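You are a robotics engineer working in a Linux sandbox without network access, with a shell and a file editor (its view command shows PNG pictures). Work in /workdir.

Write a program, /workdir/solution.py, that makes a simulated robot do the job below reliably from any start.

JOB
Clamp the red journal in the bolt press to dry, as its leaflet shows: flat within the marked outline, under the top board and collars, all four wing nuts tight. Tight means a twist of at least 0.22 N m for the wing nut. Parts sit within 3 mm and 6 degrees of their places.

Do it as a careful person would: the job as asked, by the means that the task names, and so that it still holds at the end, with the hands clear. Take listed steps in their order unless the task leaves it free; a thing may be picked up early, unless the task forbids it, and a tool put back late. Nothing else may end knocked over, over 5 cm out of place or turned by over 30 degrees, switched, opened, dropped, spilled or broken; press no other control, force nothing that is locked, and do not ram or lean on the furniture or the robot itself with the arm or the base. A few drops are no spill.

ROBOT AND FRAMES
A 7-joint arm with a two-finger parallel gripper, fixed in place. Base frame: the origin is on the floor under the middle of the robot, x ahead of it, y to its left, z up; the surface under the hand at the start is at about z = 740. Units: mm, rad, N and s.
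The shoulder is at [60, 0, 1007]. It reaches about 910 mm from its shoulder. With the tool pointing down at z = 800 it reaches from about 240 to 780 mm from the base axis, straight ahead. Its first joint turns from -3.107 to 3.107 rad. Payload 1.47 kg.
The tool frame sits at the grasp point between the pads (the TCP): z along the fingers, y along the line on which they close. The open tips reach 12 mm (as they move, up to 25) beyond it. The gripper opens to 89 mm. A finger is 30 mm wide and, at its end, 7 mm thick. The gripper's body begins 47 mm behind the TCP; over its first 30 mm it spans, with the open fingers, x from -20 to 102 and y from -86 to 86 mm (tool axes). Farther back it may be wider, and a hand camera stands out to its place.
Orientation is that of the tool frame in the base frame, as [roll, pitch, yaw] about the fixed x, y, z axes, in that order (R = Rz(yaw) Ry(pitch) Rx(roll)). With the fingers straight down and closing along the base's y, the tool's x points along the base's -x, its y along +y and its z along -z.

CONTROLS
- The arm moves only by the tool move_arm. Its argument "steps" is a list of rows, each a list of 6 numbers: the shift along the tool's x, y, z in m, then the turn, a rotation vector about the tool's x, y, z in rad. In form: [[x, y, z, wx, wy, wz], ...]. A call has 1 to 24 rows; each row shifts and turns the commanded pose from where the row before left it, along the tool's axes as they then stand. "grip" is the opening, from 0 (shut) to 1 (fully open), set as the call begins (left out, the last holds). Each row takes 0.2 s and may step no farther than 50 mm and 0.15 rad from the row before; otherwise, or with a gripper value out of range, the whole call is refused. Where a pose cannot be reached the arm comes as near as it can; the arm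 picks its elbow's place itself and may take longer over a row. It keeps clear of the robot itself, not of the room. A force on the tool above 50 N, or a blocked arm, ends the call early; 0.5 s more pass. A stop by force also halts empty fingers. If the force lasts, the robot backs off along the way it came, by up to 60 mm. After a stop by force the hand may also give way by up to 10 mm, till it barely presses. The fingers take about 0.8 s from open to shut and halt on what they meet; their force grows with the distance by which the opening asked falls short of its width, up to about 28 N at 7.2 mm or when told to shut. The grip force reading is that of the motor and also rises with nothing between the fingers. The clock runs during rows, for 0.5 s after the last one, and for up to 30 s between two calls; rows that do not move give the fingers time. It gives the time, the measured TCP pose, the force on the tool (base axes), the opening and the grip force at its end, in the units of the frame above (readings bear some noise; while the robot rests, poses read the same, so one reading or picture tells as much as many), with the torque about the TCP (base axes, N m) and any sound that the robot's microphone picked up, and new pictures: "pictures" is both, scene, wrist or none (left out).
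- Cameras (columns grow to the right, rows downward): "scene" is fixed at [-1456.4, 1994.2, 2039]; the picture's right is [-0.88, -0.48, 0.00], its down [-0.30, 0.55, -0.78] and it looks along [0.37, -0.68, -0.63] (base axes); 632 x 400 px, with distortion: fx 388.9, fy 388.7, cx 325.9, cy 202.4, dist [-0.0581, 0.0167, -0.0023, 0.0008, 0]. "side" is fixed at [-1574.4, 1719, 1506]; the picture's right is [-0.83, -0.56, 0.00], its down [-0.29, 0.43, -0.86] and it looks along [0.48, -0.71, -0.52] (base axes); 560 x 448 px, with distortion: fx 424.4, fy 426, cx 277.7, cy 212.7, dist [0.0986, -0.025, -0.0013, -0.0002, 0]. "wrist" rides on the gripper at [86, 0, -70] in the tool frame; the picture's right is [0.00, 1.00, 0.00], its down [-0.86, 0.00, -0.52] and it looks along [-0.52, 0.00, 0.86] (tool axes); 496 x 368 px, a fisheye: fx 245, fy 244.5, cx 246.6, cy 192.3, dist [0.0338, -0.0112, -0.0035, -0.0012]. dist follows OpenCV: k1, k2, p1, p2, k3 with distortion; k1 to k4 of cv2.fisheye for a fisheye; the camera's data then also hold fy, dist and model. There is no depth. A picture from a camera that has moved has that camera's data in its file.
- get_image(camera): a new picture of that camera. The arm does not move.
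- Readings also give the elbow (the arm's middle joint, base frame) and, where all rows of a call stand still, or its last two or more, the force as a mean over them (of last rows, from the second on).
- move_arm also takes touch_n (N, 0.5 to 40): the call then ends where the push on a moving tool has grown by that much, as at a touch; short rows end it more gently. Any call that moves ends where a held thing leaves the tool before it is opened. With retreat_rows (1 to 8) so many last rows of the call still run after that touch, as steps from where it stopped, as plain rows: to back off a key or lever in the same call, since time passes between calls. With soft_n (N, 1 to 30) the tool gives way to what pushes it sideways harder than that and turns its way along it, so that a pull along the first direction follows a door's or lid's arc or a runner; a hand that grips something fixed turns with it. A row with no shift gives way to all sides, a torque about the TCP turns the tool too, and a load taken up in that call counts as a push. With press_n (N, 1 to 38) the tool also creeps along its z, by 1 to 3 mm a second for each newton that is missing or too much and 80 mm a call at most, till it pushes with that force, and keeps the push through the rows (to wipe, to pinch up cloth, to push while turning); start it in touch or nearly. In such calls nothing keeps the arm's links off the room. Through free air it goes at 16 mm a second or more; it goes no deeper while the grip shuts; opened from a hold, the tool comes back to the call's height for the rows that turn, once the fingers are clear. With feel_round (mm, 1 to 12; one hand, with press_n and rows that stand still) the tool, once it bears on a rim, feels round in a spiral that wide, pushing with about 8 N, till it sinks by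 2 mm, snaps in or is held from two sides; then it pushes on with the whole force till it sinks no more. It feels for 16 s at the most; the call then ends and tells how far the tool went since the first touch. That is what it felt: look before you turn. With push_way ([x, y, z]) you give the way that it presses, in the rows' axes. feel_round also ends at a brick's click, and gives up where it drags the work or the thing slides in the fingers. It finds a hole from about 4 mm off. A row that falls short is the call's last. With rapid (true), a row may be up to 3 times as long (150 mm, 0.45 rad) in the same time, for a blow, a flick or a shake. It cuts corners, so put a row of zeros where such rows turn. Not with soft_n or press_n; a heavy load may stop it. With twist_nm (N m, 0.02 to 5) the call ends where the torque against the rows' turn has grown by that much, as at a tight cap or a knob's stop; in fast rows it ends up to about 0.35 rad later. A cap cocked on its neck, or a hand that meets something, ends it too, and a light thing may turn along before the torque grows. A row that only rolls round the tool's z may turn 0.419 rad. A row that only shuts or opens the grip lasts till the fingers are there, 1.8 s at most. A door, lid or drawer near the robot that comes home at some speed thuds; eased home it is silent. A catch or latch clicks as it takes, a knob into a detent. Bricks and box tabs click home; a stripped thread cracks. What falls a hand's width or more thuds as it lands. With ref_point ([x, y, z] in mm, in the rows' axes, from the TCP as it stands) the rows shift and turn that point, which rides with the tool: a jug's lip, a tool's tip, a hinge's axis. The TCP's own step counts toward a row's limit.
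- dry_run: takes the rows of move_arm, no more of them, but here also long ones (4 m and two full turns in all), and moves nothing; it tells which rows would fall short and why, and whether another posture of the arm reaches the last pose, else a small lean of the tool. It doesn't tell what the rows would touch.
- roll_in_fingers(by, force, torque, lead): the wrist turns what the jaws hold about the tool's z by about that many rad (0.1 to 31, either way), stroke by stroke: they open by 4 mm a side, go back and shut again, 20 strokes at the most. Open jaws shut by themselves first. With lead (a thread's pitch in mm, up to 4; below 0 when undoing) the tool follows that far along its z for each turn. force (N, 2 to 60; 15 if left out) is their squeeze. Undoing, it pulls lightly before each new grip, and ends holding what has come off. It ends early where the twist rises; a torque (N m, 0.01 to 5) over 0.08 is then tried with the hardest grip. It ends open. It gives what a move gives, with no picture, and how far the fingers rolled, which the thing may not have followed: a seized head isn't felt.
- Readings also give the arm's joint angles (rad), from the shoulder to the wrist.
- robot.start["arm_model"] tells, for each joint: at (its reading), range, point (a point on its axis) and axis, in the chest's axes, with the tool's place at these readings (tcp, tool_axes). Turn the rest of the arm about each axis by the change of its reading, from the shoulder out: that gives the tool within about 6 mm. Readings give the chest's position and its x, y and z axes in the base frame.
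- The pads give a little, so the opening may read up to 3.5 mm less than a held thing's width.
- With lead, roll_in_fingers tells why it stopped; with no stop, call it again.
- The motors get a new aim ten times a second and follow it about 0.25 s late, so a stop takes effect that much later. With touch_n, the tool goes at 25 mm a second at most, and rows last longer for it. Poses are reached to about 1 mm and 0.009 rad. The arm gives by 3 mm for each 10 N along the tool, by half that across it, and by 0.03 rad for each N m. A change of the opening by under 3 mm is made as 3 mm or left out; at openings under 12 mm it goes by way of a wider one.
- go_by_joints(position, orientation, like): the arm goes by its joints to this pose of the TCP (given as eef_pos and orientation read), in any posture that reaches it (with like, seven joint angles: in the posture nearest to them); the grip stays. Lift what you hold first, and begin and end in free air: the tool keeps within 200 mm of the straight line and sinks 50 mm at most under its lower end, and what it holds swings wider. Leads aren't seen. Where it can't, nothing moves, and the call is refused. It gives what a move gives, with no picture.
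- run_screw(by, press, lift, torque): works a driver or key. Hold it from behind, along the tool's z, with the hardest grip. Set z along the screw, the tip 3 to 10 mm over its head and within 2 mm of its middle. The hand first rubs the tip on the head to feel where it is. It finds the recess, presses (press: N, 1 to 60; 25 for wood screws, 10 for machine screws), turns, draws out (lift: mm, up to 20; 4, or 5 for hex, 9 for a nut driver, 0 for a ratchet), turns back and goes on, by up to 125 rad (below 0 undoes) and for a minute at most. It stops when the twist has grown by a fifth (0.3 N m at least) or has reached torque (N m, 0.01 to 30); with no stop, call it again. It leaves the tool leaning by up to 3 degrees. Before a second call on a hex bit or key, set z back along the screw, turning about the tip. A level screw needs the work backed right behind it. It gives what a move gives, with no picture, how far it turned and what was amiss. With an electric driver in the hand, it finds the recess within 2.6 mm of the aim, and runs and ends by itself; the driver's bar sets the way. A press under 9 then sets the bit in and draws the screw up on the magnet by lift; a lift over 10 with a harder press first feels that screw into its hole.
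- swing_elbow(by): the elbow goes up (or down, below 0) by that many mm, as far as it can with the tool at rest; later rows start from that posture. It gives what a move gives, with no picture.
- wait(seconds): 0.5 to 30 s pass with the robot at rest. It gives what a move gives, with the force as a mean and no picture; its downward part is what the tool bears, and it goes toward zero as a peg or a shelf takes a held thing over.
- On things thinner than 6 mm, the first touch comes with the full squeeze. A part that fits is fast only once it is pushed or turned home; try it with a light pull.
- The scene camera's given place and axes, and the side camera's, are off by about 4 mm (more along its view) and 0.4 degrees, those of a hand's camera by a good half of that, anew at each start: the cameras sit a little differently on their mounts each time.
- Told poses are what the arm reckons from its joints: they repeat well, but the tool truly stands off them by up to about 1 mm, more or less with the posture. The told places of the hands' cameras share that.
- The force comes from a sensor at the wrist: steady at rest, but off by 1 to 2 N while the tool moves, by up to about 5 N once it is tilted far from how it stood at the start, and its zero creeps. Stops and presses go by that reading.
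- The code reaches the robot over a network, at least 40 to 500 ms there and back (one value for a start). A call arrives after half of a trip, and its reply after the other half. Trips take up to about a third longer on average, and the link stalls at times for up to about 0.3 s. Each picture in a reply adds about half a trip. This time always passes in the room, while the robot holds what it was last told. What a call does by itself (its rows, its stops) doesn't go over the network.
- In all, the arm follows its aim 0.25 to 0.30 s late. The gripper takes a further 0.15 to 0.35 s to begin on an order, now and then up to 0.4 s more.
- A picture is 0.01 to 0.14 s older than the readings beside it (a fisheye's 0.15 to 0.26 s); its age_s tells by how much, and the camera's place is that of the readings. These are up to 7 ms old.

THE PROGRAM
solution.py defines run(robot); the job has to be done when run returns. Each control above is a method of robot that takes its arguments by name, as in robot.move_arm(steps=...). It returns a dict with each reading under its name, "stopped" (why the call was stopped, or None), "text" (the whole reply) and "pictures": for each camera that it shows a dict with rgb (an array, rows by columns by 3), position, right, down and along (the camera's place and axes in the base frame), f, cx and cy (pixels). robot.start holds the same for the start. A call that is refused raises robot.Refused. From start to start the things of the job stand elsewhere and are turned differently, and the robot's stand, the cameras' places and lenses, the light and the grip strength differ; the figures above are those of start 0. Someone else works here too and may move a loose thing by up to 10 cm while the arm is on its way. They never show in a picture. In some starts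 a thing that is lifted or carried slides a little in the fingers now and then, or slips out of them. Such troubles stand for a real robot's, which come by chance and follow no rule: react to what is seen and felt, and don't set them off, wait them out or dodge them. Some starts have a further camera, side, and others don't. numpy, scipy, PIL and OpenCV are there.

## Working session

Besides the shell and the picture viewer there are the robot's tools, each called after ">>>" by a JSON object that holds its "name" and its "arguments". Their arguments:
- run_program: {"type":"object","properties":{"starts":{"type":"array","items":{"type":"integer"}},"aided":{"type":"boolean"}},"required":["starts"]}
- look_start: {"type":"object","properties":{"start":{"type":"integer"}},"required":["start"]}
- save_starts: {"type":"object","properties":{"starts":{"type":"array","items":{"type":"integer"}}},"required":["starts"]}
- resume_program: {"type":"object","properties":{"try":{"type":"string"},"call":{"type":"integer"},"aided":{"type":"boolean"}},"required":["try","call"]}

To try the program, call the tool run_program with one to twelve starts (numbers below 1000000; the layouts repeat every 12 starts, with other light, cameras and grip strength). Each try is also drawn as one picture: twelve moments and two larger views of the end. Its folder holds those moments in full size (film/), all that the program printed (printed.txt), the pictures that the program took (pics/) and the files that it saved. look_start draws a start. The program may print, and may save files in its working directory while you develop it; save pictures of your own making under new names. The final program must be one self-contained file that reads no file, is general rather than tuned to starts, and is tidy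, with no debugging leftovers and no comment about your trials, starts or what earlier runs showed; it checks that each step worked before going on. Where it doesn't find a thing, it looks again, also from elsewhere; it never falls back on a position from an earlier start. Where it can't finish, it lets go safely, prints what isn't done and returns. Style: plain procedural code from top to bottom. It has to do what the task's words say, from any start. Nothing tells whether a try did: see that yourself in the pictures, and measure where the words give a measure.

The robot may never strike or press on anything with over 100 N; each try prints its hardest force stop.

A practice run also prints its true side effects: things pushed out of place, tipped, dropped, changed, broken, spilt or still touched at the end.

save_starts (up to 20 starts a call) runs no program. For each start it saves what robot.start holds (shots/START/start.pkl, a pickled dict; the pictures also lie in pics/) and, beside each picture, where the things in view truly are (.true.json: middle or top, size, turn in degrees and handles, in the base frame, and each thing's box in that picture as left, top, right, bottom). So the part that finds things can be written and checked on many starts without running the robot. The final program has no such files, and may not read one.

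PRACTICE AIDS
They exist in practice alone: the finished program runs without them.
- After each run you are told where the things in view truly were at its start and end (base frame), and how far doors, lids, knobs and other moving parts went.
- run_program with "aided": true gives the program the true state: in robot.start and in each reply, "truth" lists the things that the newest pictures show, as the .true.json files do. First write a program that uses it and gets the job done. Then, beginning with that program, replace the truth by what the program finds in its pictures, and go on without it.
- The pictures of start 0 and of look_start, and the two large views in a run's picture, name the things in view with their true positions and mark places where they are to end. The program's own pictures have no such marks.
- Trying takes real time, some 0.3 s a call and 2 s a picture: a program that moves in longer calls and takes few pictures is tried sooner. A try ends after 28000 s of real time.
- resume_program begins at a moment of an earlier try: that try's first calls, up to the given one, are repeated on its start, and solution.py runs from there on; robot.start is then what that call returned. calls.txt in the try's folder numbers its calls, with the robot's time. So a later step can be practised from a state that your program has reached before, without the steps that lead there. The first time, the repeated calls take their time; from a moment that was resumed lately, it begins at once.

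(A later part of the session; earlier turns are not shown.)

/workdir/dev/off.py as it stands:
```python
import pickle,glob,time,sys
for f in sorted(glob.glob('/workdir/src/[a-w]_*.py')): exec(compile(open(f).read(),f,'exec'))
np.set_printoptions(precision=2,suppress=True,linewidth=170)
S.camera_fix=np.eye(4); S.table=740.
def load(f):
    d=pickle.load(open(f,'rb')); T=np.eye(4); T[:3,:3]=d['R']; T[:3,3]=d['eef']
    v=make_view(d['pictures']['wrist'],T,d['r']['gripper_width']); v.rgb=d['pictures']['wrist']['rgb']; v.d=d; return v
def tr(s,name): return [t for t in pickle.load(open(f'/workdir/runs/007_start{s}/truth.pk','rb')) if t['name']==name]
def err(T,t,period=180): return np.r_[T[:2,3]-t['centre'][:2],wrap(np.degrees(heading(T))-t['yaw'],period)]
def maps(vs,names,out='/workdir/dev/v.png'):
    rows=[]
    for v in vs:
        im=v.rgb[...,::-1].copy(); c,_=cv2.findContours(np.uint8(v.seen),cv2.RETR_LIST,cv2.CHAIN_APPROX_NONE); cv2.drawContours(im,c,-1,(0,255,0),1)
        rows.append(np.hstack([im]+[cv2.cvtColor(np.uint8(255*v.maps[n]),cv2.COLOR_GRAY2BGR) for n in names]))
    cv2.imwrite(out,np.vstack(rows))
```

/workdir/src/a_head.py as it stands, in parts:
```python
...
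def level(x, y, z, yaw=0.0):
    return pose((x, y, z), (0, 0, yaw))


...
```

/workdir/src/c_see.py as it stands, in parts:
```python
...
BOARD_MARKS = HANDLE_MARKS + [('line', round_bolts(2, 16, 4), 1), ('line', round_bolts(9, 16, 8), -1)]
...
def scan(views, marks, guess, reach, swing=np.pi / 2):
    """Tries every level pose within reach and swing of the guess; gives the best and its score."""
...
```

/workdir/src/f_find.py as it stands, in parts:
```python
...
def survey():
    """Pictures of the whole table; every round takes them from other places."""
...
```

```bash
cd /workdir; ls runs | tail -15; ls runs/020* | head -30; cat dev/lg.sh dev/sum.py dev/rs.py
```

```text
018_start6
018_start8
019_start11
020_start120
020_start121
020_start122
020_start123
020_start124
020_start125
020_start126
020_start127
020_start128
020_start129
020_start130
020_start131
runs/020_start120:
calls.txt
film
film.png
log.txt
pics
printed.txt
solution.py
v0003_survey.pkl
v0005_survey.pkl
v0007_survey.pkl
v0010_survey.pkl
v0012_survey.pkl
v0014_survey.pkl
v0017_measure_bench.pkl
v0021_measure_bench.pkl
v0025_measure_bench.pkl
v0029_measure_bench.pkl
v0039_hover_over.pkl
v0050_lay_journal.pkl
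v0062_measure_press.pkl
v0074_measure_press.pkl
v0086_measure_press.pkl
v0098_measure_press.pkl
v0103_hover_over.pkl
v0112_refit_held_board.pkl
v0122_survey.pkl
v0125_survey.pkl
v0127_survey.pkl
v0130_survey.pkl
#!/bin/bash
# lg.sh run from to  (call numbers)
awk -v a=$2 -v b=$3 '/^  #/{n=substr($1,2)+0} n>=a&&n<=b' /workdir/runs/$1/log.txt | grep -v -E '^fit_part|^truth $|look_from|<travel' | sed -E 's/stopped in row ([0-9]+): the force on the tool changed.*/TOUCH\1/; s/<(take_part|pick_up) / /; s/ cpu[0-9.]+//' | cut -c1-${4:-190}
import sys,glob,re
for d in sorted(glob.glob(f'/workdir/runs/{sys.argv[1]}_start*'),key=lambda d:int(d.split('start')[1])):
    L=open(d+'/log.txt').read().split('\n'); n=0; out=[]
    for l in L:
        m=re.match(r'  #(\d+)',l)
        if m: n=int(m[1]); 
        if m and 'heard' in l: out.append(f'{n}:[{l.split("heard")[1][:30].strip()}]')
        if l.startswith('work SETBACK'): out.append(f'{n}:{l[13:]}')
        if 'Traceback' in l: out.append('CRASH')
    print(d.split('/')[-1],n,L[-2],'| refused',sum(l.startswith('REFUSED') for l in L),'|','; '.join(out)[:600])
exec(open('/workdir/dev/off.py').read())
def restore(run, upto=10**9):
    """rebuild S from the last survey before call upto"""
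    s=int(run.split('start')[1])%12
    st=pickle.load(open(f'/workdir/shots/{s}/start.pkl','rb')); learn_arm(st); S.joints=np.array(st['joint angles'])
    S.lens=np.array([86,0,-70.])
    fs=[f for f in sorted(glob.glob(f'/workdir/runs/{run}/v*.pkl')) if int(f.split('/')[-1][1:5])<=upto]
    sv=[f for f in fs if 'survey' in f][-6:]; d=pickle.load(open(fs[-1],'rb'))
    S.camera_fix,S.press,S.table,S.collars,S.board_on,S.nuts=d['fix'],d['press'],d['table'],d['collars'],d['board_on'],d.get('nuts',{})
    S.journal_in=S.board_on; S.held=None; S.opening=0
    views=[load(f) for f in sv]
    S.clutter=map_clutter(views)
    r=[t for t in d['truth'] or [] if t['name']=='book rest'] or tr(s,'book rest'); S.rest=level(*r[0]['centre'][:2],748,np.radians(r[0]['yaw']+90))
    paint(S.clutter, apply(S.rest, box((190, 110, 0))), 0); paint(S.clutter, apply(S.press, box((260, 170, 0))), 0)
    S.loose=[]; S.loose=find_parts(views); map_obstacles(); return views
def showmap(out='/tmp/a.png'):
    im=cv2.applyColorMap(np.uint8(np.clip((S.heights-S.table)*2,0,255)),cv2.COLORMAP_VIRIDIS)[::-1,::-1]
    return np.ascontiguousarray(im)
```

```bash
cd /workdir; grep -n -E "TIGHT|REFUSED|force on the tool (is|exc|pass)|stopped" runs/020_start126/log.txt | grep -v "changed" | cut -c1-260 | head -40; echo; for s in 120 121 122 123 124 125 126 127 128 129 130 131; do echo $s $(grep -c TIGHT runs/020_start$s/log.txt) $(grep -c REFUSED runs/020_start$s/log.txt); done
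```

```text
233:  #144 289.5 slip_over_bolts<mount<mount n3 (press_n=8, feel_round=4) [526.9, 124.4, 839.8] y15.1 F[-0.2, -0.2, 1.4] Tz0.0 w24.0/28  stopped in row 3: it sank and bears again, or is held from two sides; the c the tool went since the first touch: [-0.3, -2.
264:  #165 329.4 slip_over_bolts<mount<mount n3 (press_n=8, feel_round=4) [616.5, -67.7, 839.9] y-6.5 F[-0.2, -0.1, 0.9] Tz0.02 w24.0/28  stopped in row 3: it sank and bears again, or is held from two sides; the c the tool went since the first touch: [-1.4, -1
297:  #188 375.7 slip_over_bolts<mount<mount n3 (press_n=8, feel_round=4) [623.7, 121.7, 839.8] y12.3 F[-0.9, -0.4, 2.7] Tz0.0 w22.0/28  stopped in row 3: it sank and bears again, or is held from two sides; the c the tool went since the first touch: [0.9, 0.4,
405:  #265 525.3 slip_over_bolts<mount<mount n3 (press_n=8, feel_round=4) [519.7, -64.1, 840.3] y20.9 F[0.0, 0.3, 0.8] Tz0.0 w24.0/28  stopped in row 3: it sank and bears again, or is held from two sides; the c the tool went since the first touch: [-0.7, -1.8,
536:REFUSED go_by_joints it found no way there; nothing moved [ 0.54  0.45 -0.    2.69  0.92 -1.39 -0.  ] [-0.02 -0.3   0.01  2.05  0.01  1.39 -0.01]
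651:TIGHT ROUTE [ 65.24 155.    -7.28  61.03] <609.4 -222.3 939.3 y-18.9 z-1.00> <513.9 36.5 942.8 y-21.5 z-0.05>
654:REFUSED go_by_joints it found no way there; nothing moved [-1.51  1.94  1.18  2.88  2.67  1.77  1.32] [ 0.   -0.3  -0.    2.05  0.    1.39  0.  ]
656:REFUSED go_by_joints it found no way there; nothing moved [-0.75  0.82  0.59  2.47  1.34  1.58  0.66] [-0.35  0.26  0.27  2.26  0.68  1.49  0.32]
658:REFUSED go_by_joints it found no way there; nothing moved [-0.75  0.82  0.59  2.47  1.34  1.58  0.66] [-0.53  0.53  0.41  2.36  1.01  1.54  0.48]
659:REFUSED go_by_joints it found no way there; nothing moved [] [-0.53  0.53  0.41  2.36  1.01  1.54  0.48]
735:REFUSED go_by_joints it found no way there; nothing moved [ 0.54  0.45 -0.    2.69  0.92 -1.39 -0.  ] [-0.02 -0.3   0.02  2.06  0.01  1.39 -0.01]
742:  #490 963.3 feel_to<set_down<stand_up n24 (touch_n=3) [516.1, 36.3, 835.2] y-21.7 F[0.9, 0.7, 0.7] Tz-0.18 w15.6/15  stopped in row 11: the held thing left the tool; the commanded pose is now 
781:  #519 1018.5 slip_over_bolts<mount<mount n3 (press_n=8, feel_round=4) [525.0, 122.1, 872.4] y104.8 F[0.4, 0.3, 1.3] Tz0.04 w4.0/25  stopped in row 3: it sank and bears again, or is held from two sides; the c the tool went since the first touch: [-0.9, -2.
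818:TIGHT ROUTE [ 65.69 155.   -41.73  61.06] <609.8 -224.8 938.4 y-22.5 z-1.00> <514.1 25.4 942.8 y18.9 z-0.05>
821:REFUSED go_by_joints it found no way there; nothing moved [ 1.91  1.94 -1.14  2.9  -2.76  1.36 -1.29] [-0.01 -0.3   0.01  2.06  0.    1.39 -0.  ]
823:  #547 1072.6 go_by_joints<swing_to<swing_to n0  [395.2, -136.2, 827.9] y131.6 F[0.9, 0.7, 1.2] Tz-0.1 w40.8/28 q[ 0.66  0.48 -0.41  2.38 -1.02  1.35 -0.62] the force on the tool passed its limit at 150 N (the readings are from afte stops so far: 1, the ha
912:REFUSED go_by_joints it found no way there; nothing moved [-0.26  0.26 -0.01  2.83 -0.6  -1.23  0.03] [ 0.   -0.3   0.    2.06 -0.    1.39  0.  ]
914:REFUSED go_by_joints it found no way there; nothing moved [-0.26  0.26 -0.01  2.83 -0.6  -1.23  0.03] [-0.09 -0.02 -0.04  2.44 -0.3   0.08  0.01]
1024:  #665 1304.5 slip_over_bolts<mount<mount n3 (press_n=8, feel_round=4) [614.9, -68.6, 872.2] y83.6 F[0.5, 0.9, 1.1] Tz0.01 w4.0/26  stopped in row 3: it sank and bears again, or is held from two sides; the c the tool went since the first touch: [-1.2, -3.
1273:TIGHT ROUTE [ 65.81 155.   -42.67  61.09] <610.6 -224.2 939.1 y-21.4 z-1.00> <513.1 24.9 942.8 y18.7 z-0.05>
1276:REFUSED go_by_joints it found no way there; nothing moved [ 1.91  1.94 -1.14  2.91 -2.76  1.35 -1.29] [-0.01 -0.3   0.01  2.05  0.    1.39 -0.  ]
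1278:  #801 1562.8 go_by_joints<swing_to<swing_to n0  [397.0, -135.4, 828.9] y129.0 F[0.4, -0.8, 2.6] Tz-0.05 w40.8/27 q[ 0.65  0.47 -0.4   2.38 -1.02  1.35 -0.61] the force on the tool passed its limit at 104 N (the readings are from afte stops so far: 2, the
1449:  #894 1746.6 slip_over_bolts<mount<mount n3 (press_n=8, feel_round=4) [620.8, 118.8, 872.4] y102.0 F[-0.2, 0.2, 1.8] Tz0.03 w4.0/26  stopped in row 3: it sank and bears again, or is held from two sides; the c the tool went since the first touch: [-0.9, -

120 0 0
121 0 6
122 0 3
123 0 16
124 1 3
125 0 4
126 3 10
127 0 1
128 0 2
129 0 1
130 0 0
131 0 4
```

```bash
cd /workdir; python3 dev/sum.py 020 | cut -c1-700; grep -n -E "^find|SETBACK" runs/020_start122/log.txt | head -30 | cut -c1-200
```

```text
020_start120 444 END 732.4 | refused 0 | 150:the collar isn't where it was; 254:TEST drop; 276:no clear way to reach it; 300:no clear way to reach it; 320:the collar isn't where it was; 343:no clear way to reach it; 371:no clear way to reach it; 397:no clear way to reach it; 419:no clear way to reach it; 443:no clear way to reach it
020_start121 1179 END 1930.3 | refused 6 | 252:TEST drop; 338:[: thud]; 338:the nut slipped in the fingers; 416:the press isn't where it was; 504:the fingers didn't close on the nut; 580:[: thud]; 580:the nut slipped in the fingers; 616:the fingers didn't close on the nut; 744:TEST drop; 843:the fingers didn't close on the nut; 895:the fingers didn't close on the nut; 935:the nut isn't where it was; 958:no nut is to be seen; 1003:the fingers didn't close on the nut; 1044:the fingers didn't close on the nut; 1090:the fingers didn't close on the nut; 1113:no nut is to be seen; 1178:TEST drop
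020_start122 1006 END 1648.2 | refused 3 | 13:the top board isn't to be seen; 29:the top board isn't to be seen; 115:no clear way to reach it; 129:the top board isn't to be seen; 146:the top board isn't to be seen; 161:the top board isn't to be seen; 177:the top board isn't to be seen; 194:the top board isn't to be seen; 370:TEST drop; 431:the nut isn't where it was; 495:TEST drop; 600:[: thud]; 601:TEST drop; 691:TEST drop; 952:[: thud]; 953:TEST drop
020_start123 767 END 1423.2 | refused 16 | 197:[: thud, thud]; 198:TEST drop; 217:no collar is to be seen; 235:no collar is to be seen; 286:a collar is missing; 308:a collar is missing; 411:TEST drop; 430:no collar is to be seen; 456:no collar is to be seen; 589:TEST drop; 608:no collar is to be seen; 634:no collar is to be seen; 652:no collar is to be seen; 671:no collar is to be seen; 696:no collar is to be seen; 720:a collar is missing; 741:no collar is to be seen; 766:no collar is to be seen
020_start124 1075 END 1871.6 | refused 3 | 197:[: thud]; 198:TEST drop; 238:the collar slipped in the fingers; 312:the collar didn't go over its bolt; 380:the collar didn't go over its bolt; 423:the collar isn't where it was; 539:[: thud]; 540:TEST drop; 715:TEST drop; 790:the nut isn't where it was; 879:[: thud]; 880:TEST drop; 1022:TEST drop
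020_start125 918 END 1552.9 | refused 4 | 235:TEST drop; 342:[: thud, thud]; 343:TEST drop; 480:TEST drop; 625:[: thud]; 626:TEST drop; 660:the fingers didn't close on the nut; 693:the fingers didn't close on the nut; 808:the fingers didn't come down on the nut; 845:[: thud]; 846:TEST drop
020_start126 1095 END 2113.3 | refused 10 | 105:no clear way to reach it; 225:[: thud, thud]; 226:TEST drop; 284:no clear way to reach it; 374:[: thud]; 375:TEST drop; 433:no way there; 547:the arm met something; 623:TEST drop; 713:TEST drop; 737:no clear way to reach it; 760:no clear way to reach it; 801:the arm met something; 834:no clear way to reach it; 905:no clear way to reach it; 928:no clear way to reach it; 952:no clear way to reach it; 976:no clear way to reach it; 1000:no clear way to reach it; 1024:no clear way to reach it; 1047:no clear way to reach it; 1071:no clear way to reach it; 1094:no clear way to reach it
020_start127 893 END 1727.3 | refused 1 | 204:[: thud]; 205:TEST drop; 314:[: thud]; 315:TEST drop; 432:TEST drop; 596:TEST drop; 628:the fingers didn't close on the nut; 663:the fingers didn't close on the nut; 713:the fingers didn't close on the nut; 747:the fingers didn't close on the nut; 773:no nut is to be seen; 805:the fingers didn't close on the nut; 855:the fingers didn't close on the nut; 892:the fingers didn't close on the nut
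020_start128 852 END 1533.5 | refused 2 | 246:[: thud]; 247:TEST drop; 373:[: thud]; 374:TEST drop; 403:no clear way to reach it; 535:TEST drop; 645:TEST drop; 671:no clear way to reach it; 697:no clear way to reach it; 722:no clear way to reach it; 750:no clear way to reach it; 774:no clear way to reach it; 800:no clear way to reach it; 827:no clear way to reach it; 851:no clear way to reach it
020_start129 1168 END 1983.9 | refused 1 | 145:the fingers didn't come down on the collar; 243:TEST drop; 288:the fingers didn't close on the collar; 314:no clear way to reach it; 478:[: thud]; 479:TEST drop; 506:no clear way to reach it; 651:[: thud]; 652:TEST drop; 744:the fingers met something on their way down to the nut; 773:no clear way to reach it; 880:TEST drop; 937:no clear way to reach it; 966:no clear way to reach it; 995:no clear way to reach it; 1024:no clear way to reach it; 1052:no clear way to reach it; 1081:no clear way to reach it; 1110:no clear way to reach it; 1139:no clear way to reach it; 1167:no clear way to reac
020_start130 569 END 1103.2 | refused 0 | 188:the fingers didn't close on the collar; 266:TEST drop; 292:the fingers met something on their way down to the collar; 320:the fingers met something on their way down to the collar; 344:no clear way to reach it; 373:the fingers met something on their way down to the collar; 456:the collar didn't go over its bolt; 521:the collar didn't go over its bolt; 548:no collar is to be seen; 568:no collar is to be seen
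020_start131 1015 END 1634.0 | refused 4 | 199:[: thud]; 200:TEST drop; 297:TEST drop; 324:the nut isn't where it was; 351:the nut isn't where it was; 378:the nut isn't where it was; 406:the nut isn't where it was; 515:TEST drop; 622:the nut isn't where it was; 680:TEST drop; 836:TEST drop; 858:no clear way to reach it; 879:no clear way to reach it; 901:no clear way to reach it; 924:no clear way to reach it; 948:no clear way to reach it; 971:no clear way to reach it; 992:no clear way to reach it; 1014:no clear way to reach it
20:find  -> <532.0 -202.0 774.0 y16.4 z1.00> cpu2.1
21:find  -> <548.0 2.0 748.0 y3.3 z1.00> cpu1.3
22:find SETBACK the top board isn't to be seen
23:work SETBACK the top board isn't to be seen
47:find  -> <532.0 -202.0 774.0 y16.4 z1.00> cpu1.9
48:find  -> <548.0 4.0 748.0 y3.3 z1.00> cpu1.3
49:find SETBACK the top board isn't to be seen
50:work SETBACK the top board isn't to be seen
72:find  -> <532.0 -200.0 774.0 y16.4 z1.00> cpu1.9
73:find  -> <548.0 2.0 748.0 y3.3 z1.00> cpu1.3
74:find  -> <488.0 10.0 740.0 y-86.7 z1.00> cpu2.8
85:find_parts  -> (collar<700.5 101.1 740.0 y112.5 z1.00>, collar<723.9 -165.1 740.0 y90.0 z1.00>, collar<781.6 -117.6 740.0 y112.5 z1.00>, nut<359.1 35.5 748.4 y-154.4 z0.00>, collar<760.0 37.1 740.0
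181:plan_board SETBACK no clear way to reach it
182:work SETBACK no clear way to reach it
204:find  -> <532.0 -202.0 773.5 y16.4 z1.00> cpu2.1
205:find SETBACK the top board isn't to be seen
206:work SETBACK the top board isn't to be seen
231:find  -> <532.0 -202.0 773.5 y16.4 z1.00> cpu2.1
232:find SETBACK the top board isn't to be seen
233:work SETBACK the top board isn't to be seen
256:find  -> <532.0 -200.0 773.5 y16.4 z1.00> cpu2.0
257:find SETBACK the top board isn't to be seen
258:work SETBACK the top board isn't to be seen
282:find  -> <532.0 -202.0 773.5 y16.4 z1.00> cpu1.8
283:find SETBACK the top board isn't to be seen
284:work SETBACK the top board isn't to be seen
309:find  -> <532.0 -202.0 773.5 y16.4 z1.00> cpu1.8
310:find SETBACK the top board isn't to be seen
311:work SETBACK the top board isn't to be seen
334:find  -> <532.0 -202.0 773.5 y16.4 z1.00> cpu1.7
```

```bash
cd /workdir; cat dev/off.py; cat dev/vw.py; cat dev/mont.py; ls runs/020_start122 | head -70 | tr '\n' ' '
```

```text
import pickle,glob,time,sys
for f in sorted(glob.glob('/workdir/src/[a-w]_*.py')): exec(compile(open(f).read(),f,'exec'))
np.set_printoptions(precision=2,suppress=True,linewidth=170)
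S.camera_fix=np.eye(4); S.table=740.
def load(f):
    d=pickle.load(open(f,'rb')); T=np.eye(4); T[:3,:3]=d['R']; T[:3,3]=d['eef']
    v=make_view(d['pictures']['wrist'],T,d['r']['gripper_width']); v.rgb=d['pictures']['wrist']['rgb']; v.d=d; return v
def tr(s,name): return [t for t in pickle.load(open(f'/workdir/runs/007_start{s}/truth.pk','rb')) if t['name']==name]
def err(T,t,period=180): return np.r_[T[:2,3]-t['centre'][:2],wrap(np.degrees(heading(T))-t['yaw'],period)]
def maps(vs,names,out='/workdir/dev/v.png'):
    rows=[]
    for v in vs:
        im=v.rgb[...,::-1].copy(); c,_=cv2.findContours(np.uint8(v.seen),cv2.RETR_LIST,cv2.CHAIN_APPROX_NONE); cv2.drawContours(im,c,-1,(0,255,0),1)
        rows.append(np.hstack([im]+[cv2.cvtColor(np.uint8(255*v.maps[n]),cv2.COLOR_GRAY2BGR) for n in names]))
    cv2.imwrite(out,np.vstack(rows))
import sys,cv2,numpy as np
# vw.py out scale cols files...
out,sc,cols=sys.argv[1],float(sys.argv[2]),int(sys.argv[3])
ims=[]
for f in sys.argv[4:]:
    im=cv2.imread(f); im=cv2.resize(im,None,fx=sc,fy=sc,interpolation=cv2.INTER_CUBIC if sc>1 else cv2.INTER_AREA)
    cv2.putText(im,f.split('/')[-1][:-4],(5,15),0,0.5,(0,255,0),1); ims.append(im)
H=max(i.shape[0] for i in ims);W=max(i.shape[1] for i in ims)
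ims=[cv2.copyMakeBorder(i,0,H-i.shape[0],0,W-i.shape[1],0) for i in ims]
while len(ims)%cols: ims.append(np.zeros_like(ims[0]))
cv2.imwrite(out,np.vstack([np.hstack(ims[i:i+cols]) for i in range(0,len(ims),cols)]))
import pickle,cv2,numpy as np
ims=[]
for s in range(12):
    d=pickle.load(open(f'shots/{s}/start.pkl','rb'))
    im=d['pictures']['wrist']['rgb'][:,:,::-1].copy()
    cv2.putText(im,str(s),(5,20),0,0.7,(0,255,0),2)
    ims.append(im)
    print(s,d['eef_pos'],d['orientation'],list(d['pictures']),im.shape,d['pictures']['wrist']['f'])
for k in range(2):
    m=np.vstack([np.hstack(ims[k*6+i*3:k*6+i*3+3]) for i in range(2)])
    cv2.imwrite(f'dev/m{k}.png',m)
calls.txt film film.png log.txt pics printed.txt solution.py v0003_survey.pkl v0005_survey.pkl v0007_survey.pkl v0009_survey.pkl v0011_survey.pkl v0013_survey.pkl v0017_survey.pkl v0020_survey.pkl v0022_survey.pkl v0024_survey.pkl v0027_survey.pkl v0029_survey.pkl v0033_survey.pkl v0035_survey.pkl v0037_survey.pkl v0039_survey.pkl v0041_survey.pkl v0043_survey.pkl v0046_measure_bench.pkl v0050_measure_bench.pkl v0054_measure_bench.pkl v0058_measure_bench.pkl v0068_hover_over.pkl v0079_lay_journal.pkl v0091_measure_press.pkl v0103_measure_press.pkl v0115_measure_press.pkl v0119_survey.pkl v0121_survey.pkl v0123_survey.pkl v0125_survey.pkl v0127_survey.pkl v0129_survey.pkl v0133_survey.pkl v0136_survey.pkl v0139_survey.pkl v0141_survey.pkl v0144_survey.pkl v0146_survey.pkl v0150_survey.pkl v0152_survey.pkl v0154_survey.pkl v0157_survey.pkl v0159_survey.pkl v0161_survey.pkl v0165_survey.pkl v0167_survey.pkl v0170_survey.pkl v0173_survey.pkl v0175_survey.pkl v0177_survey.pkl v0181_survey.pkl v0184_survey.pkl v0187_survey.pkl v0190_survey.pkl v0192_survey.pkl v0194_survey.pkl v0198_survey.pkl v0200_survey.pkl v0202_survey.pkl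 v0205_survey.pkl v0207_survey.pkl v0209_survey.pkl 
```

```bash
cd /workdir; cat > dev/t33.py <<'E'
exec(open('/workdir/dev/off.py').read())
run='020_start122'
fs=sorted(glob.glob(f'/workdir/runs/{run}/v*survey.pkl'))
vs=[load(f) for f in fs[:6]]
print([ (t['name'],t['centre'],t['yaw']) for v in vs for t in (v.d['truth'] or []) if t['name']=='top board'][:1])
print(scan(vs,BOARD_MARKS,level(560,-40,740),460))
maps([vs[4],vs[5]],['dark','red','bench'])
E
python3 dev/t33.py
```

```text
[('top board', [633.0, -430.0, 762.0], 170.0)]
(array([[  0.,   1.,   0., 490.],
       [ -1.,   0.,   0., -16.],
       [  0.,   0.,   1., 740.],
       [  0.,   0.,   0.,   1.]]), np.float32(2.2661564))
```

View /workdir/dev/v.png

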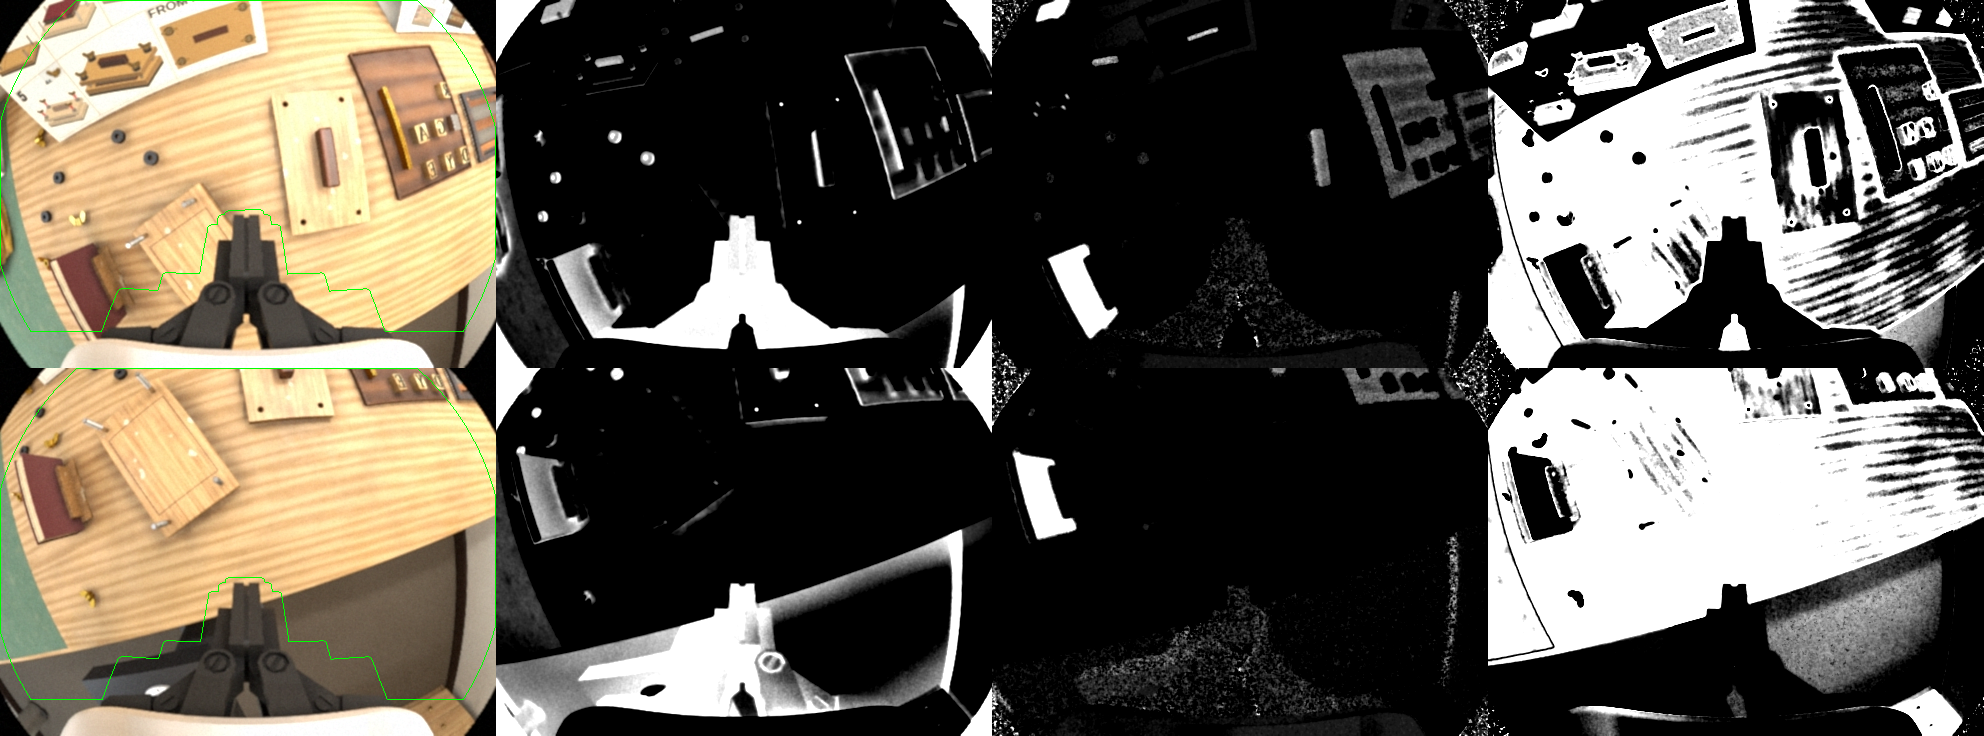

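>>> {"name": "save_starts", "arguments": {"starts": [200,201,202,203,204,205,206,207,208,209,210,211,212,213,214,215,216,217,218,219]}}

```text
shots/200: start.pkl, pics/000_scene.true.json, pics/000_wrist.true.json, pics/000_side.true.json
shots/201: start.pkl, pics/000_scene.true.json, pics/000_wrist.true.json, pics/000_side.true.json
shots/202: start.pkl, pics/000_scene.true.json, pics/000_wrist.true.json, pics/000_side.true.json
shots/203: start.pkl, pics/000_scene.true.json, pics/000_wrist.true.json, pics/000_side.true.json
shots/204: start.pkl, pics/000_scene.true.json, pics/000_wrist.true.json, pics/000_side.true.json
shots/205: start.pkl, pics/000_scene.true.json, pics/000_wrist.true.json, pics/000_side.true.json
shots/206: start.pkl, pics/000_scene.true.json, pics/000_wrist.true.json, pics/000_side.true.json
shots/207: start.pkl, pics/000_scene.true.json, pics/000_wrist.true.json, pics/000_side.true.json
shots/208: start.pkl, pics/000_scene.true.json, pics/000_wrist.true.json, pics/000_side.true.json
shots/209: start.pkl, pics/000_scene.true.json, pics/000_wrist.true.json, pics/000_side.true.json
shots/210: start.pkl, pics/000_scene.true.json, pics/000_wrist.true.json, pics/000_side.true.json
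shots/211: start.pkl, pics/000_scene.true.json, pics/000_wrist.true.json, pics/000_side.true.json
shots/212: start.pkl, pics/000_scene.true.json, pics/000_wrist.true.json, pics/000_side.true.json
shots/213: start.pkl, pics/000_scene.true.json, pics/000_wrist.true.json, pics/000_side.true.json
shots/214: start.pkl, pics/000_scene.true.json, pics/000_wrist.true.json, pics/000_side.true.json
shots/215: start.pkl, pics/000_scene.true.json, pics/000_wrist.true.json, pics/000_side.true.json
shots/216: start.pkl, pics/000_scene.true.json, pics/000_wrist.true.json, pics/000_side.true.json
shots/217: start.pkl, pics/000_scene.true.json, pics/000_wrist.true.json, pics/000_side.true.json
shots/218: start.pkl, pics/000_scene.true.json, pics/000_wrist.true.json, pics/000_side.true.json
shots/219: start.pkl, pics/000_scene.true.json, pics/000_wrist.true.json, pics/000_side.true.json
```

>>> {"name": "save_starts", "arguments": {"starts": [220,221,222,223,224,225,226,227,228,229,230,231,232,233,234,235,236,237,238,239]}}

```text
shots/220: start.pkl, pics/000_scene.true.json, pics/000_wrist.true.json, pics/000_side.true.json
shots/221: start.pkl, pics/000_scene.true.json, pics/000_wrist.true.json, pics/000_side.true.json
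shots/222: start.pkl, pics/000_scene.true.json, pics/000_wrist.true.json, pics/000_side.true.json
shots/223: start.pkl, pics/000_scene.true.json, pics/000_wrist.true.json, pics/000_side.true.json
shots/224: start.pkl, pics/000_scene.true.json, pics/000_wrist.true.json, pics/000_side.true.json
shots/225: start.pkl, pics/000_scene.true.json, pics/000_wrist.true.json, pics/000_side.true.json
shots/226: start.pkl, pics/000_scene.true.json, pics/000_wrist.true.json, pics/000_side.true.json
shots/227: start.pkl, pics/000_scene.true.json, pics/000_wrist.true.json, pics/000_side.true.json
shots/228: start.pkl, pics/000_scene.true.json, pics/000_wrist.true.json, pics/000_side.true.json
shots/229: start.pkl, pics/000_scene.true.json, pics/000_wrist.true.json, pics/000_side.true.json
shots/230: start.pkl, pics/000_scene.true.json, pics/000_wrist.true.json, pics/000_side.true.json
shots/231: start.pkl, pics/000_scene.true.json, pics/000_wrist.true.json, pics/000_side.true.json
shots/232: start.pkl, pics/000_scene.true.json, pics/000_wrist.true.json, pics/000_side.true.json
shots/233: start.pkl, pics/000_scene.true.json, pics/000_wrist.true.json, pics/000_side.true.json
shots/234: start.pkl, pics/000_scene.true.json, pics/000_wrist.true.json, pics/000_side.true.json
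shots/235: start.pkl, pics/000_scene.true.json, pics/000_wrist.true.json, pics/000_side.true.json
shots/236: start.pkl, pics/000_scene.true.json, pics/000_wrist.true.json, pics/000_side.true.json
shots/237: start.pkl, pics/000_scene.true.json, pics/000_wrist.true.json, pics/000_side.true.json
shots/238: start.pkl, pics/000_scene.true.json, pics/000_wrist.true.json, pics/000_side.true.json
shots/239: start.pkl, pics/000_scene.true.json, pics/000_wrist.true.json, pics/000_side.true.json
```

>>> {"name": "save_starts", "arguments": {"starts": [240,241,242,243,244,245,246,247,248,249,250,251,252,253,254,255,256,257,258,259]}}

```text
shots/240: start.pkl, pics/000_scene.true.json, pics/000_wrist.true.json, pics/000_side.true.json
shots/241: start.pkl, pics/000_scene.true.json, pics/000_wrist.true.json, pics/000_side.true.json
shots/242: start.pkl, pics/000_scene.true.json, pics/000_wrist.true.json, pics/000_side.true.json
shots/243: start.pkl, pics/000_scene.true.json, pics/000_wrist.true.json, pics/000_side.true.json
shots/244: start.pkl, pics/000_scene.true.json, pics/000_wrist.true.json, pics/000_side.true.json
shots/245: start.pkl, pics/000_scene.true.json, pics/000_wrist.true.json, pics/000_side.true.json
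shots/246: start.pkl, pics/000_scene.true.json, pics/000_wrist.true.json, pics/000_side.true.json
shots/247: start.pkl, pics/000_scene.true.json, pics/000_wrist.true.json, pics/000_side.true.json
shots/248: start.pkl, pics/000_scene.true.json, pics/000_wrist.true.json, pics/000_side.true.json
shots/249: start.pkl, pics/000_scene.true.json, pics/000_wrist.true.json, pics/000_side.true.json
shots/250: start.pkl, pics/000_scene.true.json, pics/000_wrist.true.json, pics/000_side.true.json
shots/251: start.pkl, pics/000_scene.true.json, pics/000_wrist.true.json, pics/000_side.true.json
shots/252: start.pkl, pics/000_scene.true.json, pics/000_wrist.true.json, pics/000_side.true.json
shots/253: start.pkl, pics/000_scene.true.json, pics/000_wrist.true.json, pics/000_side.true.json
shots/254: start.pkl, pics/000_scene.true.json, pics/000_wrist.true.json, pics/000_side.true.json
shots/255: start.pkl, pics/000_scene.true.json, pics/000_wrist.true.json, pics/000_side.true.json
shots/256: start.pkl, pics/000_scene.true.json, pics/000_wrist.true.json, pics/000_side.true.json
shots/257: start.pkl, pics/000_scene.true.json, pics/000_wrist.true.json, pics/000_side.true.json
shots/258: start.pkl, pics/000_scene.true.json, pics/000_wrist.true.json, pics/000_side.true.json
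shots/259: start.pkl, pics/000_scene.true.json, pics/000_wrist.true.json, pics/000_side.true.json
```

```bash
cd /workdir; cat > dev/t34.py <<'E'
import pickle,glob,numpy as np,cv2
def stats(rgb):
    r,g,b=cv2.split(np.log(cv2.GaussianBlur(rgb.astype(np.float32),(0,0),.6)+8))
    tone=np.dstack([(r+g)/2,r-g,g-b]); wood=((tone>(4,.12,.2))&(tone<(6,.6,.8))).all(2)
    return np.median(rgb[wood],0), np.median(tone[wood],0), (rgb[wood][:,0]>250).mean(), cv2.Laplacian(rgb[...,1].astype(np.float32),-1)[wood].std()
rows=[]
for d in glob.glob('shots/*'):
    st=pickle.load(open(d+'/start.pkl','rb')); rgb=st['pictures']['wrist']['rgb']; rows.append((int(d[6:]),*stats(rgb),rgb))
for s in range(120,132):
    f=sorted(glob.glob(f'runs/020_start{s}/v*survey.pkl'))[0]; rgb=pickle.load(open(f,'rb'))['pictures']['wrist']['rgb']; rows.append((s,*stats(rgb),rgb))
rows.sort(key=lambda r:r[2][0])
np.set_printoptions(precision=2,suppress=True)
for r in rows[:8]+rows[-16:]: print(r[0],r[1],r[2],round(r[3],2),round(r[4],1))
print(np.percentile([r[2] for r in rows],[0,10,50,90,100],axis=0), np.percentile([r[4] for r in rows],[0,10,50,90,100]))
ims=[]
for r in rows[:3]+rows[-6:]:
    im=r[-1][...,::-1].copy(); cv2.putText(im,str(r[0]),(5,20),0,.7,(0,255,0),2); ims.append(im)
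cv2.imwrite('dev/v.png',np.vstack([np.hstack(ims[i:i+3]) for i in (0,3,6)]))
E
python3 dev/t34.py
```

```text
9 [156. 118.  77.] [4.97 0.26 0.39] 0.0 10.7
207 [155. 124.  86.] [4.99 0.21 0.34] 0.0 14.4
18 [161. 123.  81.] [5.   0.25 0.38] 0.0 14.8
244 [162. 124.  83.] [5.01 0.26 0.37] 0.0 8.3
13 [161. 127.  84.] [5.02 0.22 0.37] 0.0 20.8
237 [161. 128.  85.] [5.02 0.21 0.37] 0.0 13.3
0 [167. 132.  86.] [5.05 0.22 0.39] 0.0 25.5
241 [166. 134.  90.] [5.06 0.21 0.36] 0.0 15.4
230 [233. 178. 117.] [5.35 0.24 0.38] 0.2 19.8
227 [236. 178. 117.] [5.36 0.26 0.4 ] 0.28 15.2
202 [229. 184. 124.] [5.36 0.21 0.36] 0.15 26.2
221 [229. 184. 120.] [5.36 0.2  0.39] 0.08 17.4
238 [233. 182. 123.] [5.36 0.22 0.37] 0.32 29.3
201 [229. 185. 129.] [5.36 0.2  0.33] 0.18 8.1
243 [235. 181. 123.] [5.37 0.24 0.35] 0.25 13.9
232 [230.  185.5 134. ] [5.37 0.2  0.3 ] 0.2 21.3
245 [231. 186. 129.] [5.37 0.2  0.34] 0.17 16.6
213 [233. 185. 126.] [5.37 0.21 0.35] 0.11 14.9
246 [232. 187. 130.] [5.38 0.2  0.34] 0.2 21.9
4 [234. 186. 122.] [5.38 0.2  0.37] 0.18 15.5
212 [233. 190. 142.] [5.39 0.19 0.28] 0.18 12.3
247 [241. 192. 140.] [5.41 0.21 0.29] 0.31 12.4
11 [252. 188. 122.] [5.42 0.25 0.4 ] 0.55 18.1
218 [252. 199. 138.] [5.45 0.21 0.33] 0.54 10.6
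[[4.97 0.17 0.28]
 [5.07 0.2  0.31]
 [5.24 0.22 0.36]
 [5.37 0.26 0.39]
 [5.45 0.29 0.43]] [ 6.47  8.66 14.77 23.68 29.26]
```

View /workdir/dev/v.png

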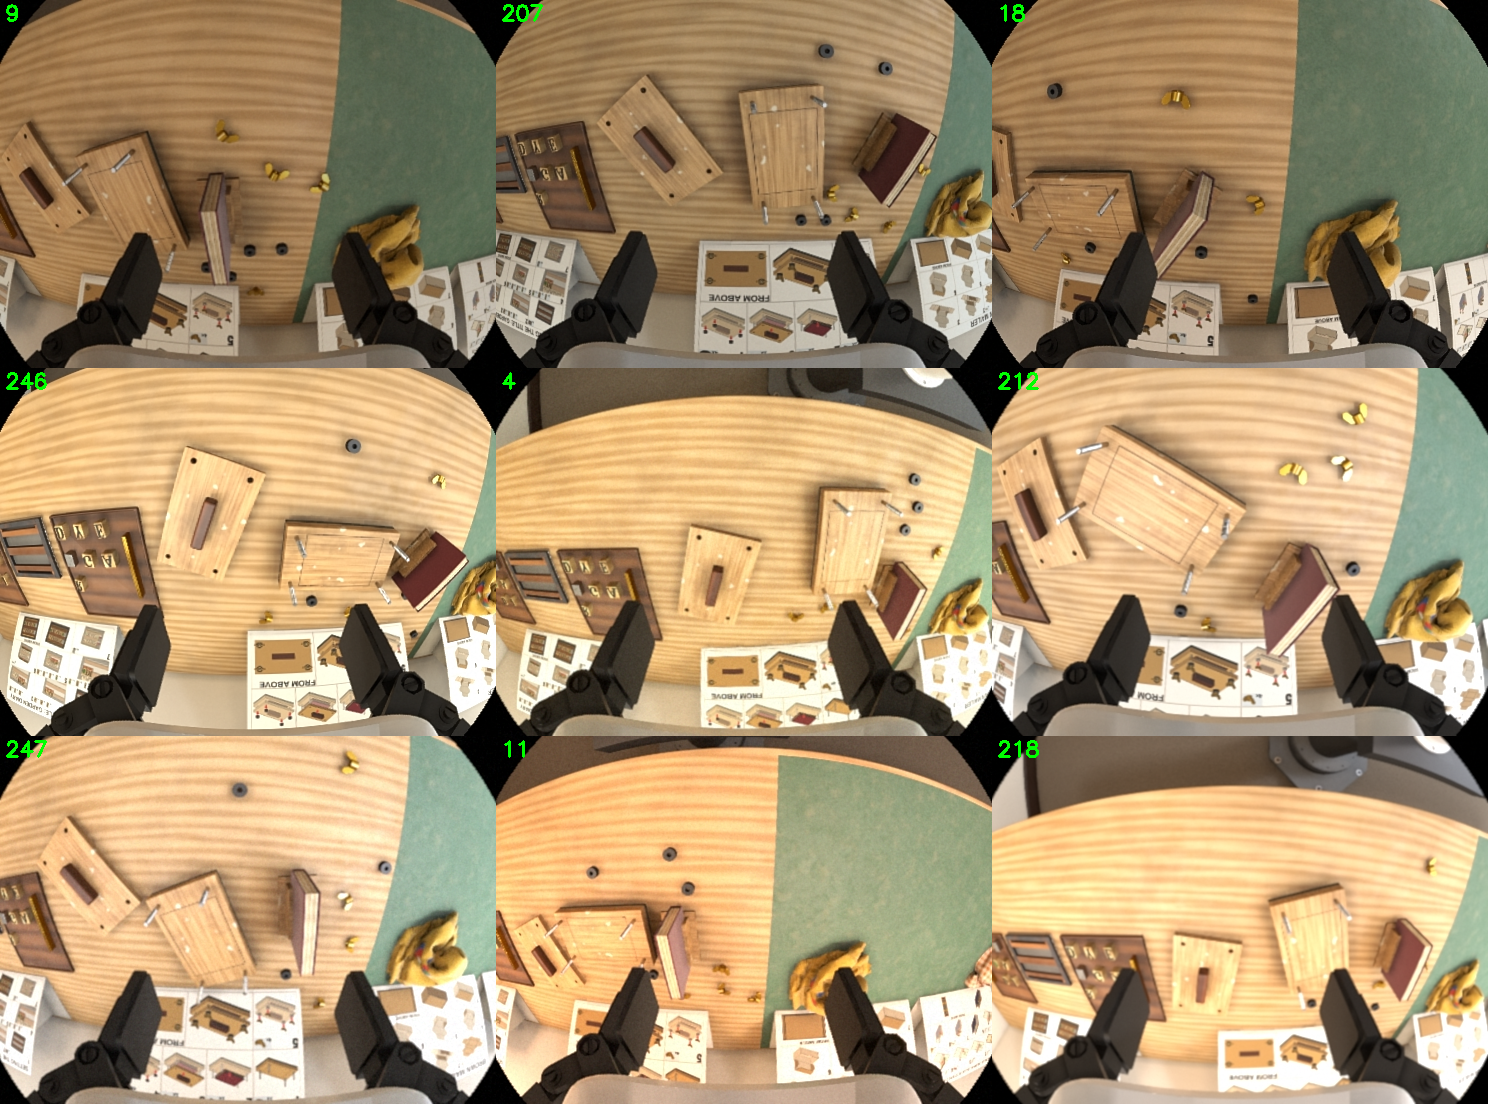

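```bash
cd /workdir; cat dev/t31.py; ls runs | grep -E "^01[5-9]" | tr '\n' ' '; python3 - <<'E'
import pickle,glob
d=pickle.load(open(sorted(glob.glob('/workdir/runs/020_start122/v*survey.pkl'))[3],'rb'))
for t in d['truth']: print({k:v for k,v in t.items() if k in('name','centre','yaw','tilt','size')})
E
```

```text
exec(open('/workdir/dev/off.py').read())
import copy
rng=np.random.default_rng(0)
for d in sorted(glob.glob('/workdir/runs/01[78]_start*')):
    fs=sorted(glob.glob(d+'/v*.pkl')); E=[];E0=[];bad=[];SV=[]
    for k,f in enumerate(fs):
        if 'measure_press' not in f: continue
        v=load(f); P=v.d
        T={t['name']:t for t in P['truth']}
        if not P['board_on'] or 'bolt press' not in T: continue
        S.camera_fix,S.press,S.table,S.board_on,S.collars,S.nuts=P['fix'],P['press'],P['table'],True,P['collars'],P['nuts']
        t=T['bolt press']
        if False:
            p,sc=scan([load(x) for x in fs[k-6:k]],CLOSED_MARKS,level(560,-40,S.table+34),460); SV.append(np.r_[err(p,t),sc].round(1).tolist())
        yaw=np.radians(t['yaw']); yaw+=np.pi*(abs(wrap(yaw-heading(S.press)))>1.57)
        S.press=level(*(t['centre'][:2]+rng.uniform(-10,10,2)),S.press[2,3],yaw+rng.uniform(-.1,.1))
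        E0.append(err(scan([v],CLOSED_MARKS,S.press,20,.2)[0],t))
        try: fit_press(v)
        except Setback: bad.append(f[-24:-18])
        E.append(err(S.press,t))
        on=lambda n,z:{b for b in range(4) for o in P['truth'] if o['name']==n and o['centre'][2]>z and np.hypot(*(apply(S.press,BOLTS[b])[:2]-o['centre'][:2]))<6}
        if not (on('wing nut',830)<=set(S.nuts) and len(S.nuts)<=max(len(on('wing nut',830)),len(P['nuts'])) and on('black collar',815)<=S.collars): bad.append((f[-24:-18],S.collars,set(S.nuts)))
    print(d[-11:],len(E),'scan',np.abs(E0).max(0),'fit',np.abs(E).max(0),bad,SV)
015_start3 016_start0 016_start1 016_start10 016_start11 016_start2 016_start3 016_start4 016_start5 016_start6 016_start7 016_start8 016_start9 017_start0 017_start1 017_start2 017_start5 017_start7 017_start9 018_start10 018_start11 018_start3 018_start4 018_start6 018_start8 019_start11 {'name': 'bolt press', 'centre': [531.0, -202.0, 790.0], 'size': [224.0, 136.0, 99.0], 'yaw': 16.0, 'tilt': 0}
{'name': 'red journal', 'centre': [547.0, 2.0, 801.0], 'size': [148.0, 106.0, 24.0], 'yaw': -177.0, 'tilt': 90}
{'name': 'top board', 'centre': [633.0, -430.0, 762.0], 'size': [224.0, 136.0, 44.0], 'yaw': 170.0, 'tilt': 0}
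{'name': 'black collar', 'centre': [700.0, 98.0, 746.0], 'size': [24.0, 24.0, 12.0], 'yaw': 106.0, 'tilt': 0}
{'name': 'black collar', 'centre': [780.0, -119.0, 746.0], 'size': [24.0, 24.0, 12.0], 'yaw': -74.0, 'tilt': 0}
{'name': 'black collar', 'centre': [723.0, -166.0, 746.0], 'size': [24.0, 24.0, 12.0], 'yaw': 90.0, 'tilt': 0}
{'name': 'black collar', 'centre': [760.0, 34.0, 746.0], 'size': [24.0, 24.0, 12.0], 'yaw': 161.0, 'tilt': 0}
{'name': 'wing nut', 'centre': [612.0, 141.0, 751.0], 'size': [41.0, 17.0, 22.0], 'yaw': 38.0, 'tilt': 0}
{'name': 'wing nut', 'centre': [855.0, 63.0, 748.0], 'size': [41.0, 17.0, 22.0], 'yaw': -2.0, 'tilt': 90}
{'name': 'wing nut', 'centre': [671.0, 11.0, 748.0], 'size': [41.0, 17.0, 22.0], 'yaw': 90.0, 'tilt': 90}
{'name': 'book rest', 'centre': [547.0, 2.0, 760.0], 'size': [70.0, 120.0, 40.0], 'yaw': -87.0, 'tilt': 0}
{'name': 'press leaflet', 'centre': [927.0, -194.0, 873.0], 'size': [420.0, 193.0, 265.0], 'yaw': -88.0, 'tilt': 0}
{'name': 'yellow painting t-shirt', 'centre': [716.0, 340.0, 775.0]}
```

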